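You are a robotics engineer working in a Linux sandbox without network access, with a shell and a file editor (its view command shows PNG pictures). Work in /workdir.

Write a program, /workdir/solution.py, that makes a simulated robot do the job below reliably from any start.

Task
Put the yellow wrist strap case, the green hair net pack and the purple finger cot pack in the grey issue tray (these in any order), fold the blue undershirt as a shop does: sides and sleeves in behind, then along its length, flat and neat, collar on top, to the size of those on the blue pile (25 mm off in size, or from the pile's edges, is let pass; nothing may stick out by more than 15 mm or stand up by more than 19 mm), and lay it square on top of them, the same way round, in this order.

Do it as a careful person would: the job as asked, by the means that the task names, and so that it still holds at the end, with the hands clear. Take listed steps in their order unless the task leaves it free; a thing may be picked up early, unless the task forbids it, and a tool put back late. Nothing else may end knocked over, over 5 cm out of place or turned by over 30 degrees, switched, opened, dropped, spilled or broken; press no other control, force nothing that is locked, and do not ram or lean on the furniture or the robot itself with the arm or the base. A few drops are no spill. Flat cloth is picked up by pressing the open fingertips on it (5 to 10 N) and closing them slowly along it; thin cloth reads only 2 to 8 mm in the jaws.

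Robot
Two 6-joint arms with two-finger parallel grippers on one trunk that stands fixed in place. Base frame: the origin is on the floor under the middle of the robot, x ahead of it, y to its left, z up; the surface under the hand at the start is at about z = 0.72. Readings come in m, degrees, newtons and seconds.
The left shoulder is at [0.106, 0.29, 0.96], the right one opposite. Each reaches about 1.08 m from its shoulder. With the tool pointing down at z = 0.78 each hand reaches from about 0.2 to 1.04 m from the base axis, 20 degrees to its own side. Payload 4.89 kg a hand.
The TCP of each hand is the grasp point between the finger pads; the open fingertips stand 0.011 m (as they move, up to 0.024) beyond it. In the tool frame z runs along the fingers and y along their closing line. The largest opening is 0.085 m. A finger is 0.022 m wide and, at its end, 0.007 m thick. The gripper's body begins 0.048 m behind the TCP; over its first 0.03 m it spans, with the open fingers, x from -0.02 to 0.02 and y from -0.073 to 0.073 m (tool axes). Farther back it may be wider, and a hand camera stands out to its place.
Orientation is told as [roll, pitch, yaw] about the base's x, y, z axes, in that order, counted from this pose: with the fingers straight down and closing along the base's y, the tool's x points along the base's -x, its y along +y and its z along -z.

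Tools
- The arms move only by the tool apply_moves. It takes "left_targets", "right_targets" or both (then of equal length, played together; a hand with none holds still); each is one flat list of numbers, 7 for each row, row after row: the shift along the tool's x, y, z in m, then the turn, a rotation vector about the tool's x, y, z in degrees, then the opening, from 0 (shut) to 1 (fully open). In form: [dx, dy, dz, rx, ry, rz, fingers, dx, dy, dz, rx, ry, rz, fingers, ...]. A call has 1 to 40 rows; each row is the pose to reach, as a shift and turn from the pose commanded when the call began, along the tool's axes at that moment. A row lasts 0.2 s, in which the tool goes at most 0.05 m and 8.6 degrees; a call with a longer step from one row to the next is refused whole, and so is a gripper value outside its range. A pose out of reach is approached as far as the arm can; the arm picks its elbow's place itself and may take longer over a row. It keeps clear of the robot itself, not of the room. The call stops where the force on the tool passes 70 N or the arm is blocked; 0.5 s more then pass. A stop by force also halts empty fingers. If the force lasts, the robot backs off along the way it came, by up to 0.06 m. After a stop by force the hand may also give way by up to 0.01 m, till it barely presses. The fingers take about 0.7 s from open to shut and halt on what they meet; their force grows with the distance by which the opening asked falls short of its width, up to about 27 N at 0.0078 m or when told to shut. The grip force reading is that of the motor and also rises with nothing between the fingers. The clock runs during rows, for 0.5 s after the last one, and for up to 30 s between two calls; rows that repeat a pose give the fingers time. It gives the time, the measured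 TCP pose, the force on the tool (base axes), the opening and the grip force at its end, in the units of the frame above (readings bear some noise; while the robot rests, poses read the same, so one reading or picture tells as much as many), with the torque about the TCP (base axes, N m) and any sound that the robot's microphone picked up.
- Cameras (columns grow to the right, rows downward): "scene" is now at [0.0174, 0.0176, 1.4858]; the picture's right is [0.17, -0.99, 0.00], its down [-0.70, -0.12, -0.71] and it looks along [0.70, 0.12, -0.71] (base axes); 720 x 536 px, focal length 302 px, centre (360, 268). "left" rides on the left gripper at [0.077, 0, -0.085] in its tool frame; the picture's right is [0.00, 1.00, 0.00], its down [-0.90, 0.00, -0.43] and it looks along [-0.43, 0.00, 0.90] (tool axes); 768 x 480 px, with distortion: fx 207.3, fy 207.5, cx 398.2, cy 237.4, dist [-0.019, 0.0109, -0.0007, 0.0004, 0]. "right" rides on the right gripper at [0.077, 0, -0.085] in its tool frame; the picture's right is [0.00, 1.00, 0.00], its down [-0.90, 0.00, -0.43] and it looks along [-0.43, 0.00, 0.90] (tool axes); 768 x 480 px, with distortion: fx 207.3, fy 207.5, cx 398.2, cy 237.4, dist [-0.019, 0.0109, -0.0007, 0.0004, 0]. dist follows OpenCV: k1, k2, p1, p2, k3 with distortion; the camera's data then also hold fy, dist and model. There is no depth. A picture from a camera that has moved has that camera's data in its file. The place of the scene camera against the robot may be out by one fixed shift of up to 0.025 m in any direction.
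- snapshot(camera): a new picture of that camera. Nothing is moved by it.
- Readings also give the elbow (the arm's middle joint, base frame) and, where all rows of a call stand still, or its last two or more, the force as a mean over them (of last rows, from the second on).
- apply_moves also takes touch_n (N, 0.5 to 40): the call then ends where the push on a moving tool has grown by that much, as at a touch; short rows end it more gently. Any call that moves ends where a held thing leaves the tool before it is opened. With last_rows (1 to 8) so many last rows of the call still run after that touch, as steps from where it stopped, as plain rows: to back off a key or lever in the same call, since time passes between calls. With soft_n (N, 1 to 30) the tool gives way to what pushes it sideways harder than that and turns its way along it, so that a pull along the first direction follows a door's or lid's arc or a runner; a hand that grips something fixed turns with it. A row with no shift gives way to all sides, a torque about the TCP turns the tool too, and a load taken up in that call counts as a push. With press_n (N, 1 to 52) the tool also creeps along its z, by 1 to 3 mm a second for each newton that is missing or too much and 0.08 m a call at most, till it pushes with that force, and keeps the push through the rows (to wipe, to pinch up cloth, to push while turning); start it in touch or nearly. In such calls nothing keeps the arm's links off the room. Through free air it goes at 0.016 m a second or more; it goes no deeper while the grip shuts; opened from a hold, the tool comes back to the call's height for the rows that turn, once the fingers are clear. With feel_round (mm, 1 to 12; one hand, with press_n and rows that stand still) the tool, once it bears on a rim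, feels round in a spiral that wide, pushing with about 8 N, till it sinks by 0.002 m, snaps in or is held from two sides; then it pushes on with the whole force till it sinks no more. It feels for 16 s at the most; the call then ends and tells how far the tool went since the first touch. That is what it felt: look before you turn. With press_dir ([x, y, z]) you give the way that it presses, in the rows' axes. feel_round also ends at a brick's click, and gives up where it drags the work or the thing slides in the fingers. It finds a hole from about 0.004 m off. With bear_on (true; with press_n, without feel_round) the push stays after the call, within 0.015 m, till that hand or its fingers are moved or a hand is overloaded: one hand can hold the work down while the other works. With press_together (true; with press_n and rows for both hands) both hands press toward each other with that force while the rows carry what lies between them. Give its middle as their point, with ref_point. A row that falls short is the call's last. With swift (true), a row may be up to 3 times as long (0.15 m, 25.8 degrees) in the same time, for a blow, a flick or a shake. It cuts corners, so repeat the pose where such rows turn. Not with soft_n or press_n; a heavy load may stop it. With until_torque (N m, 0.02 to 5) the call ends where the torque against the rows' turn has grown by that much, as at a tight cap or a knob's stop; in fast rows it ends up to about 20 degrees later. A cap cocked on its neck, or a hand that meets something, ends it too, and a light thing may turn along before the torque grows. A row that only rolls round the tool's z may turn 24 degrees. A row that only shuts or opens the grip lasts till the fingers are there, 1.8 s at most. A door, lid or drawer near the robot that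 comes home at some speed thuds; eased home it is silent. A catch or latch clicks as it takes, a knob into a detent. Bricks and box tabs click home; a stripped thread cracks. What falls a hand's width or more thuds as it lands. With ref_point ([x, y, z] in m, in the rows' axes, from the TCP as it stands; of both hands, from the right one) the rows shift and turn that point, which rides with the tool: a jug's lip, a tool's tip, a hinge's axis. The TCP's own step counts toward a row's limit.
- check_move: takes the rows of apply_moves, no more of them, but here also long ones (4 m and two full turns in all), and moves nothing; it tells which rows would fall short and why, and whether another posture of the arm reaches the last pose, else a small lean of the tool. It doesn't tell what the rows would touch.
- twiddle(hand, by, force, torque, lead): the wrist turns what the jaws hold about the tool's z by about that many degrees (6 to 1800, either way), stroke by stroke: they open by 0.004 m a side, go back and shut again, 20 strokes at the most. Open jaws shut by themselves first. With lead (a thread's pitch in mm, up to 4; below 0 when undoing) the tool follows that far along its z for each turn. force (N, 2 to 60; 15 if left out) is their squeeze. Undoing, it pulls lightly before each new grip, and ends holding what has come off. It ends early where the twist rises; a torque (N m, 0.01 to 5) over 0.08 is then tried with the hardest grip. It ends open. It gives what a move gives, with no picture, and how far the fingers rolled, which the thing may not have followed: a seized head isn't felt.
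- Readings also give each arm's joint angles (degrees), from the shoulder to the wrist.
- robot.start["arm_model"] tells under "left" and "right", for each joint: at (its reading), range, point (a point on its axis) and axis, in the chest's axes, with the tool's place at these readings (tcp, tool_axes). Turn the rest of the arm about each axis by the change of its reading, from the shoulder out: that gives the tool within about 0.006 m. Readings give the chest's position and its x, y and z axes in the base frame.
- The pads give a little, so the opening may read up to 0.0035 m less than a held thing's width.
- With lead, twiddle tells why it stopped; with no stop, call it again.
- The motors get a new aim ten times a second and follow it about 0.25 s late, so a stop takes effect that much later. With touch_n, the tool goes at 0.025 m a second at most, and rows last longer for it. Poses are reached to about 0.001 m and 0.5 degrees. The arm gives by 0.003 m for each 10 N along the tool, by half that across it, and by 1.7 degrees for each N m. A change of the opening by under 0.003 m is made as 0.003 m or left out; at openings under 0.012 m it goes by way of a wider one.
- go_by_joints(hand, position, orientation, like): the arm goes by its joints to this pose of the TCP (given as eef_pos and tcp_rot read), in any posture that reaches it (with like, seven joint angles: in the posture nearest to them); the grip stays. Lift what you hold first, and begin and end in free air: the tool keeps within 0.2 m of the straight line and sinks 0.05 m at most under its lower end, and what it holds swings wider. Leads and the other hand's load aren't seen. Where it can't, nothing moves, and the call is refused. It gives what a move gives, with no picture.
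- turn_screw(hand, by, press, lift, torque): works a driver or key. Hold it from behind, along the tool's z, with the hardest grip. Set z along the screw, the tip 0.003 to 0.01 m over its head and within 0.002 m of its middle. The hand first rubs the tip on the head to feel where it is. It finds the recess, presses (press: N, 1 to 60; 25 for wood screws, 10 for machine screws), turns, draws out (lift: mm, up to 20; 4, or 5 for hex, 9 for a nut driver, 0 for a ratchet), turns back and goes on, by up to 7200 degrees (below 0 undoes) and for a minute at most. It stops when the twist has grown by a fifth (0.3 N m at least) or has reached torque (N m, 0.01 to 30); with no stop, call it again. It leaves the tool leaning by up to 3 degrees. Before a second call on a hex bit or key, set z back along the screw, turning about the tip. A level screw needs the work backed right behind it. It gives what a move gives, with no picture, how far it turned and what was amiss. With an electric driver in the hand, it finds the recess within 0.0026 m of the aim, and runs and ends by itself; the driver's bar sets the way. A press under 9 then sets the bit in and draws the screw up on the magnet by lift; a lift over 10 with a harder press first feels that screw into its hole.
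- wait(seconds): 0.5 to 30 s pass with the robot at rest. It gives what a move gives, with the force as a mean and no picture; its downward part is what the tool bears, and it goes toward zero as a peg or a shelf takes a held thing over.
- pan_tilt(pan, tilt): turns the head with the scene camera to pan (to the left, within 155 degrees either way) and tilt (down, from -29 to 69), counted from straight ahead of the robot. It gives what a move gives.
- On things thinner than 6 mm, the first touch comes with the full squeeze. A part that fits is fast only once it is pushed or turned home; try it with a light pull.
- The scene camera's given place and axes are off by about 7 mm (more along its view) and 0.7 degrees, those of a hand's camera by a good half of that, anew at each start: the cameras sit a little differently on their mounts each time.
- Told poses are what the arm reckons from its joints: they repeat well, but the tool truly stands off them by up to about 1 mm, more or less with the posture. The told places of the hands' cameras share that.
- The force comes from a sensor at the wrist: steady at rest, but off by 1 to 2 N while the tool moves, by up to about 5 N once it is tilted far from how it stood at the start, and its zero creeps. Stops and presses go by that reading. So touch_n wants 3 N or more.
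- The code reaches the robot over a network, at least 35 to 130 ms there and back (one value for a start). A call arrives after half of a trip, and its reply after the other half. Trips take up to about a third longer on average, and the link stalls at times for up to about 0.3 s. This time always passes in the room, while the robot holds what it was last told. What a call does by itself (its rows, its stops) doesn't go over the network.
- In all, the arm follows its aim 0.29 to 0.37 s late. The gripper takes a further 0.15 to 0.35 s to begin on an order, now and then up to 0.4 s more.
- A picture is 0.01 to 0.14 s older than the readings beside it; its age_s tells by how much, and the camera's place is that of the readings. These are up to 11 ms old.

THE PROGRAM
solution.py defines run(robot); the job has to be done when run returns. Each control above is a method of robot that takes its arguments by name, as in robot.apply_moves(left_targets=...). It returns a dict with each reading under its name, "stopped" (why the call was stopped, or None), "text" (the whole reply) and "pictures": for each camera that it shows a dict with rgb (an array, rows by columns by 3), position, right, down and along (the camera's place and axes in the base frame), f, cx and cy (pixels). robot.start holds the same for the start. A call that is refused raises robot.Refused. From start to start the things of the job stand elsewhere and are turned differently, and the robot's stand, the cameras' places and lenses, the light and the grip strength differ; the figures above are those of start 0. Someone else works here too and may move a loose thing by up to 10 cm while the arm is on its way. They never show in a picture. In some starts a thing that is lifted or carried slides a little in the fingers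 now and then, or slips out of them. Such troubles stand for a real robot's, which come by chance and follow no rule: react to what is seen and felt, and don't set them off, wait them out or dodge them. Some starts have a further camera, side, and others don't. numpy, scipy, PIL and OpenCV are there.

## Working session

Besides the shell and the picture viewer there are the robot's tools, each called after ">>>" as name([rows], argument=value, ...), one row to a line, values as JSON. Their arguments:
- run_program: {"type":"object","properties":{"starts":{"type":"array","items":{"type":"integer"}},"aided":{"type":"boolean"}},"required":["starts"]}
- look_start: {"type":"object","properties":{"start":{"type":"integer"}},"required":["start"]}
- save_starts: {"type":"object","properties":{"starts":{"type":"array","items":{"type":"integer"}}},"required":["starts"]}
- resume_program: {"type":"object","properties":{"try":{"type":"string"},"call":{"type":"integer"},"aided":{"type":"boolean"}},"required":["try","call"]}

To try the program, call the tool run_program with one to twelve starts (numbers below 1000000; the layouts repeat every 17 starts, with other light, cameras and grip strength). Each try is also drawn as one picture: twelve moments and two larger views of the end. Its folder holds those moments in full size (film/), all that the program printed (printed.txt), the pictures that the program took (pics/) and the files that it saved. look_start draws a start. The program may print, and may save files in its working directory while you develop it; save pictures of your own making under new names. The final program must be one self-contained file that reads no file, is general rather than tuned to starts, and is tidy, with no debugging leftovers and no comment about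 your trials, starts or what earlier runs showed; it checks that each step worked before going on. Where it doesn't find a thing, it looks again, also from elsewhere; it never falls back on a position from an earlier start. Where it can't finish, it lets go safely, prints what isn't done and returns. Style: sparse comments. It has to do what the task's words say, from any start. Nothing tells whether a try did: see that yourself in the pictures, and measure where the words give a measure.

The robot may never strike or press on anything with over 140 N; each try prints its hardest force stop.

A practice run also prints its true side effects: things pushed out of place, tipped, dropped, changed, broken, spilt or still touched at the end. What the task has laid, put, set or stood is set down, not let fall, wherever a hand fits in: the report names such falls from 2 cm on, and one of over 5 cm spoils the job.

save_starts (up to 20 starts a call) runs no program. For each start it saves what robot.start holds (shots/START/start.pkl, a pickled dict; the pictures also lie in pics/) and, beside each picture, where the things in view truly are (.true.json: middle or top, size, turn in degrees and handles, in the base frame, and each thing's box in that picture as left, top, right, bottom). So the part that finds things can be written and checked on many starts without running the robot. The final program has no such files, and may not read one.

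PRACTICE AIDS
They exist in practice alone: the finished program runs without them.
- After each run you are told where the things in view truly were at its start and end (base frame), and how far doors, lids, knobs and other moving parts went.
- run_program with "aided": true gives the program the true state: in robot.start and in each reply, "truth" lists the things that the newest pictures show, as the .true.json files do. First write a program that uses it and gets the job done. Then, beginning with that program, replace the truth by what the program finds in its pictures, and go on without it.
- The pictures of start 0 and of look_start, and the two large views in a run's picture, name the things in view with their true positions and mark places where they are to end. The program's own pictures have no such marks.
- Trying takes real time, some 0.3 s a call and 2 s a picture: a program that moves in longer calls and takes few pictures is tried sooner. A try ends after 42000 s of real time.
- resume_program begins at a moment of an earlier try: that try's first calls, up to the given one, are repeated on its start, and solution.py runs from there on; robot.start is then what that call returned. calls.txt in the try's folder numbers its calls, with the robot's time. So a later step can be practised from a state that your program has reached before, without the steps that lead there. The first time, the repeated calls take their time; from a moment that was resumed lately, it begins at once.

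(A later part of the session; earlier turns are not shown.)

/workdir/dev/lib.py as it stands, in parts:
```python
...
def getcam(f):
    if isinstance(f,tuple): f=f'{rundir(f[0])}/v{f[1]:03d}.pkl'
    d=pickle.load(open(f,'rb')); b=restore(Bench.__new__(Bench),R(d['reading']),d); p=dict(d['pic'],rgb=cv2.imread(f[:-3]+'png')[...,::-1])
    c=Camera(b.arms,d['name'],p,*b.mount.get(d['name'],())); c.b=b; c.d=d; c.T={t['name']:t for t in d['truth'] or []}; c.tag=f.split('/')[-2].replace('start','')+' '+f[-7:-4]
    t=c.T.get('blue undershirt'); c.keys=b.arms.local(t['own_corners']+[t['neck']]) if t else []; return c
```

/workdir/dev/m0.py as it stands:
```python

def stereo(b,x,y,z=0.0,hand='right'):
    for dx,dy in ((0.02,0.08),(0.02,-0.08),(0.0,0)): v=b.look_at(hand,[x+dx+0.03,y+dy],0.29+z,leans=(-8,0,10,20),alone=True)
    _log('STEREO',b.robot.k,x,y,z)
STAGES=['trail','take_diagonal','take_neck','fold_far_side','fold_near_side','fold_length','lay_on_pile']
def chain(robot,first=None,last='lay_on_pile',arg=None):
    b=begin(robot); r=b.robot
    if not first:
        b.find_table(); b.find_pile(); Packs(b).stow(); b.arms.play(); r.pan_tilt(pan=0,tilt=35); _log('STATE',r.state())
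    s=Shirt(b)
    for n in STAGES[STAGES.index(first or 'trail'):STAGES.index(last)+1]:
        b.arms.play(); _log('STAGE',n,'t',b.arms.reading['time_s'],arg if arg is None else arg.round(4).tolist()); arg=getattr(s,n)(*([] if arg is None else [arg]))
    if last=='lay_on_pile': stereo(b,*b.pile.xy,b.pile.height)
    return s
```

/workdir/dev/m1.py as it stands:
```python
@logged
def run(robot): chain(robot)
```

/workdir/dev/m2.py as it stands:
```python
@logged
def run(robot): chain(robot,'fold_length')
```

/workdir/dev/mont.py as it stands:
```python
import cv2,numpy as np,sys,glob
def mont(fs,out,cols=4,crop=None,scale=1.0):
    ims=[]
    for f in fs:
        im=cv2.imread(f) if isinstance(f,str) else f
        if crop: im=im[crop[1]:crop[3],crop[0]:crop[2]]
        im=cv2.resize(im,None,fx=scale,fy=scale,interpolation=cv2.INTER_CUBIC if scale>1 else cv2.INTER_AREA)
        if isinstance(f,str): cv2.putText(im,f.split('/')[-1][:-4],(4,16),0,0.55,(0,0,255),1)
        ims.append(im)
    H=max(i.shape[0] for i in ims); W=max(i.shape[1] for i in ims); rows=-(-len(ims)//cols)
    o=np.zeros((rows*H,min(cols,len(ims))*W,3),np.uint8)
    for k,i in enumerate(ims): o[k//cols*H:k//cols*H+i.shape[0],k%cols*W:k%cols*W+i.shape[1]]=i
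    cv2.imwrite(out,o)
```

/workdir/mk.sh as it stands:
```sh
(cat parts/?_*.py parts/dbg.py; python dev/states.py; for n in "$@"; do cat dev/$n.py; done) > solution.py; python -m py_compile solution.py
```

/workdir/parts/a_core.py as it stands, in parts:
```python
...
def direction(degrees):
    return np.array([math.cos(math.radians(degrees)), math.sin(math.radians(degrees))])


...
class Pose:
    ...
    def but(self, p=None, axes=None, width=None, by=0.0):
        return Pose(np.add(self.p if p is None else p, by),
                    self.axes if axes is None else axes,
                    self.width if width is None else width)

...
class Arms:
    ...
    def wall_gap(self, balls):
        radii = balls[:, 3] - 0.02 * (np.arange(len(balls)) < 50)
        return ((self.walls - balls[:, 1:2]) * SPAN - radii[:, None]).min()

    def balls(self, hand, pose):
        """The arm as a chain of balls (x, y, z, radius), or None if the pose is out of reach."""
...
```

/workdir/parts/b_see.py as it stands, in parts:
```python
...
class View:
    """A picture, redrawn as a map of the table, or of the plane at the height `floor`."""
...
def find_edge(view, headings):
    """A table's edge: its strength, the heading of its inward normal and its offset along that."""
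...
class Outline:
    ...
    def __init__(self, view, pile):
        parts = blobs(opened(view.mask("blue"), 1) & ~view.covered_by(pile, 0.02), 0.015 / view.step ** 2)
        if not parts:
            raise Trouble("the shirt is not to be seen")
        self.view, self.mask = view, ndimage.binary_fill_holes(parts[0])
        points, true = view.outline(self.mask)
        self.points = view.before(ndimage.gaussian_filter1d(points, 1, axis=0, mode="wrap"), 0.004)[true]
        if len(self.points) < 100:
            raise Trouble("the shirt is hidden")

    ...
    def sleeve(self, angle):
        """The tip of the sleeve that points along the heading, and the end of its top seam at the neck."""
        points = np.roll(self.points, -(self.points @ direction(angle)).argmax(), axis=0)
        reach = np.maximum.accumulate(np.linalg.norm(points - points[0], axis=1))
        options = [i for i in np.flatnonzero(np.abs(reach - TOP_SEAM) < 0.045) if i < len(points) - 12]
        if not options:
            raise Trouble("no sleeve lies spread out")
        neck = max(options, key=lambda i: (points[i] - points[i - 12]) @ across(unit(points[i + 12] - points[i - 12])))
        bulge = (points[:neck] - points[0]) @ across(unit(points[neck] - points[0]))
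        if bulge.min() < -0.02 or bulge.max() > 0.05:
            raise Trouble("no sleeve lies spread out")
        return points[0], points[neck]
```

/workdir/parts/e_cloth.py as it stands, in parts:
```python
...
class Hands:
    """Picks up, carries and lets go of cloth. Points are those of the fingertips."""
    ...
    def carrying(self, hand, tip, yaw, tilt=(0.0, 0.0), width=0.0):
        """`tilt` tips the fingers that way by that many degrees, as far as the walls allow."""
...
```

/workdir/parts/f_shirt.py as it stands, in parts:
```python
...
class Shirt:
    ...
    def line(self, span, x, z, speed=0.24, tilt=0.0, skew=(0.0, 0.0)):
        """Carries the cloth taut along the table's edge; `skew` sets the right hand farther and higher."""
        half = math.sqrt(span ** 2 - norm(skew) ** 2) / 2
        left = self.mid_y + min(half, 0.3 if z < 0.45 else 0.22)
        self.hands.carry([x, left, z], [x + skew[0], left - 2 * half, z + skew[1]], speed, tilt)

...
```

View /workdir/v/a.png

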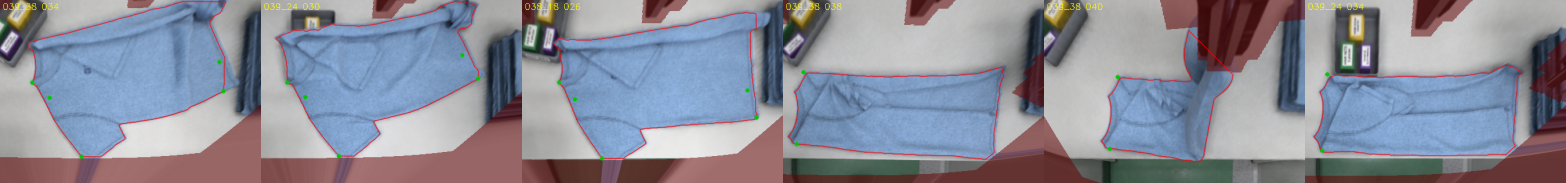

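```bash
cd /workdir && sed -i 's/left = self.mid_y + min(half, 0.3 if z < 0.45 else 0.22)/left = self.mid_y + (0.3 if z < 0.45 else 0.22)/' parts/f_shirt.py && sed -i 's/~view.covered_by(pile, 0.02)/~view.covered_by(pile, 0.014)/; s/np.abs(reach - TOP_SEAM) < 0.045/np.abs(reach - TOP_SEAM + 0.02) < 0.065/' parts/b_see.py && sh mk.sh m0 m1
```

```text
(no output)
```

>>> run_program(starts=[41,35], aided=true)

```text
start 41: the program ran to its end; ended at 243 s after 135 calls; force stops 0; side effects: none; picture: runs/040_start41/film.png
truly, at the start (base frame, m): yellow wrist strap case middle [0.718, 0.284, 0.733], turned -87.0 degrees; tray top [0.879, 0.271, 0.724], turned -91.0 degrees; green hair net pack middle [0.648, 0.294, 0.735], turned -87.0 degrees; purple finger cot pack middle [0.656, 0.42, 0.735], turned -103.0 degrees; blue undershirt middle [0.732, -0.147, 0.759], its own corners (two of the hem, then the upper outer ends) [[0.628, -0.066, 0.722], [0.695, -0.114, 0.722], [0.698, -0.208, 0.721], [0.696, -0.007, 0.721]], the middle of its top edge [0.844, -0.195, 0.722], 14% lying open
truly, at the end (base frame, m): yellow wrist strap case middle [0.929, 0.27, 0.737], turned -1.0 degrees; tray top [0.879, 0.271, 0.724], turned -91.0 degrees; green hair net pack middle [0.834, 0.297, 0.739], turned -1.0 degrees; purple finger cot pack middle [0.832, 0.24, 0.739], turned 179.0 degrees; blue undershirt middle [0.723, -0.453, 0.792], its own corners (two of the hem, then the upper outer ends) [[0.881, -0.407, 0.795], [0.862, -0.548, 0.79], [0.747, -0.426, 0.784], [0.7, -0.475, 0.788]], the middle of its top edge [0.877, -0.436, 0.786], 27% lying open; folded blue undershirt middle [0.753, -0.463, 0.769], turned -89.0 degrees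; folded blue undershirt middle [0.769, -0.461, 0.749], turned -88.0 degrees; folded blue undershirt middle [0.765, -0.458, 0.729], turned -91.0 degrees; grey issue tray middle [0.879, 0.271, 0.737], turned -91.0 degrees
wall 14:46:55

start 35: the program ran to its end; ended at 224 s after 131 calls; force stops 0; side effects: none; picture: runs/040_start35/film.png
truly, at the start (base frame, m): yellow wrist strap case middle [0.779, 0.34, 0.733], turned -68.0 degrees; tray top [0.953, 0.36, 0.724], turned -101.0 degrees; green hair net pack middle [0.679, 0.245, 0.735], turned -82.0 degrees; purple finger cot pack middle [0.588, 0.374, 0.735], turned 77.0 degrees; blue undershirt middle [0.792, -0.047, 0.759], its own corners (two of the hem, then the upper outer ends) [[0.682, 0.027, 0.722], [0.752, -0.017, 0.722], [0.762, -0.11, 0.721], [0.746, 0.091, 0.721]], the middle of its top edge [0.907, -0.086, 0.722], 14% lying open
truly, at the end (base frame, m): yellow wrist strap case middle [0.866, 0.314, 0.737], turned -24.0 degrees; tray top [0.818, 0.338, 0.724], turned -114.0 degrees; green hair net pack middle [0.789, 0.377, 0.739], turned -24.0 degrees; purple finger cot pack middle [0.745, 0.325, 0.739], turned -32.0 degrees; blue undershirt middle [0.69, 0.106, 0.731], its own corners (two of the hem, then the upper outer ends) [[0.765, 0.247, 0.734], [0.633, 0.26, 0.726], [0.743, 0.159, 0.73], [0.618, 0.161, 0.727]], the middle of its top edge [0.724, 0.271, 0.722], 28% lying open; grey issue tray middle [0.818, 0.338, 0.737], turned -114.0 degrees
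wall 14:46:55
```

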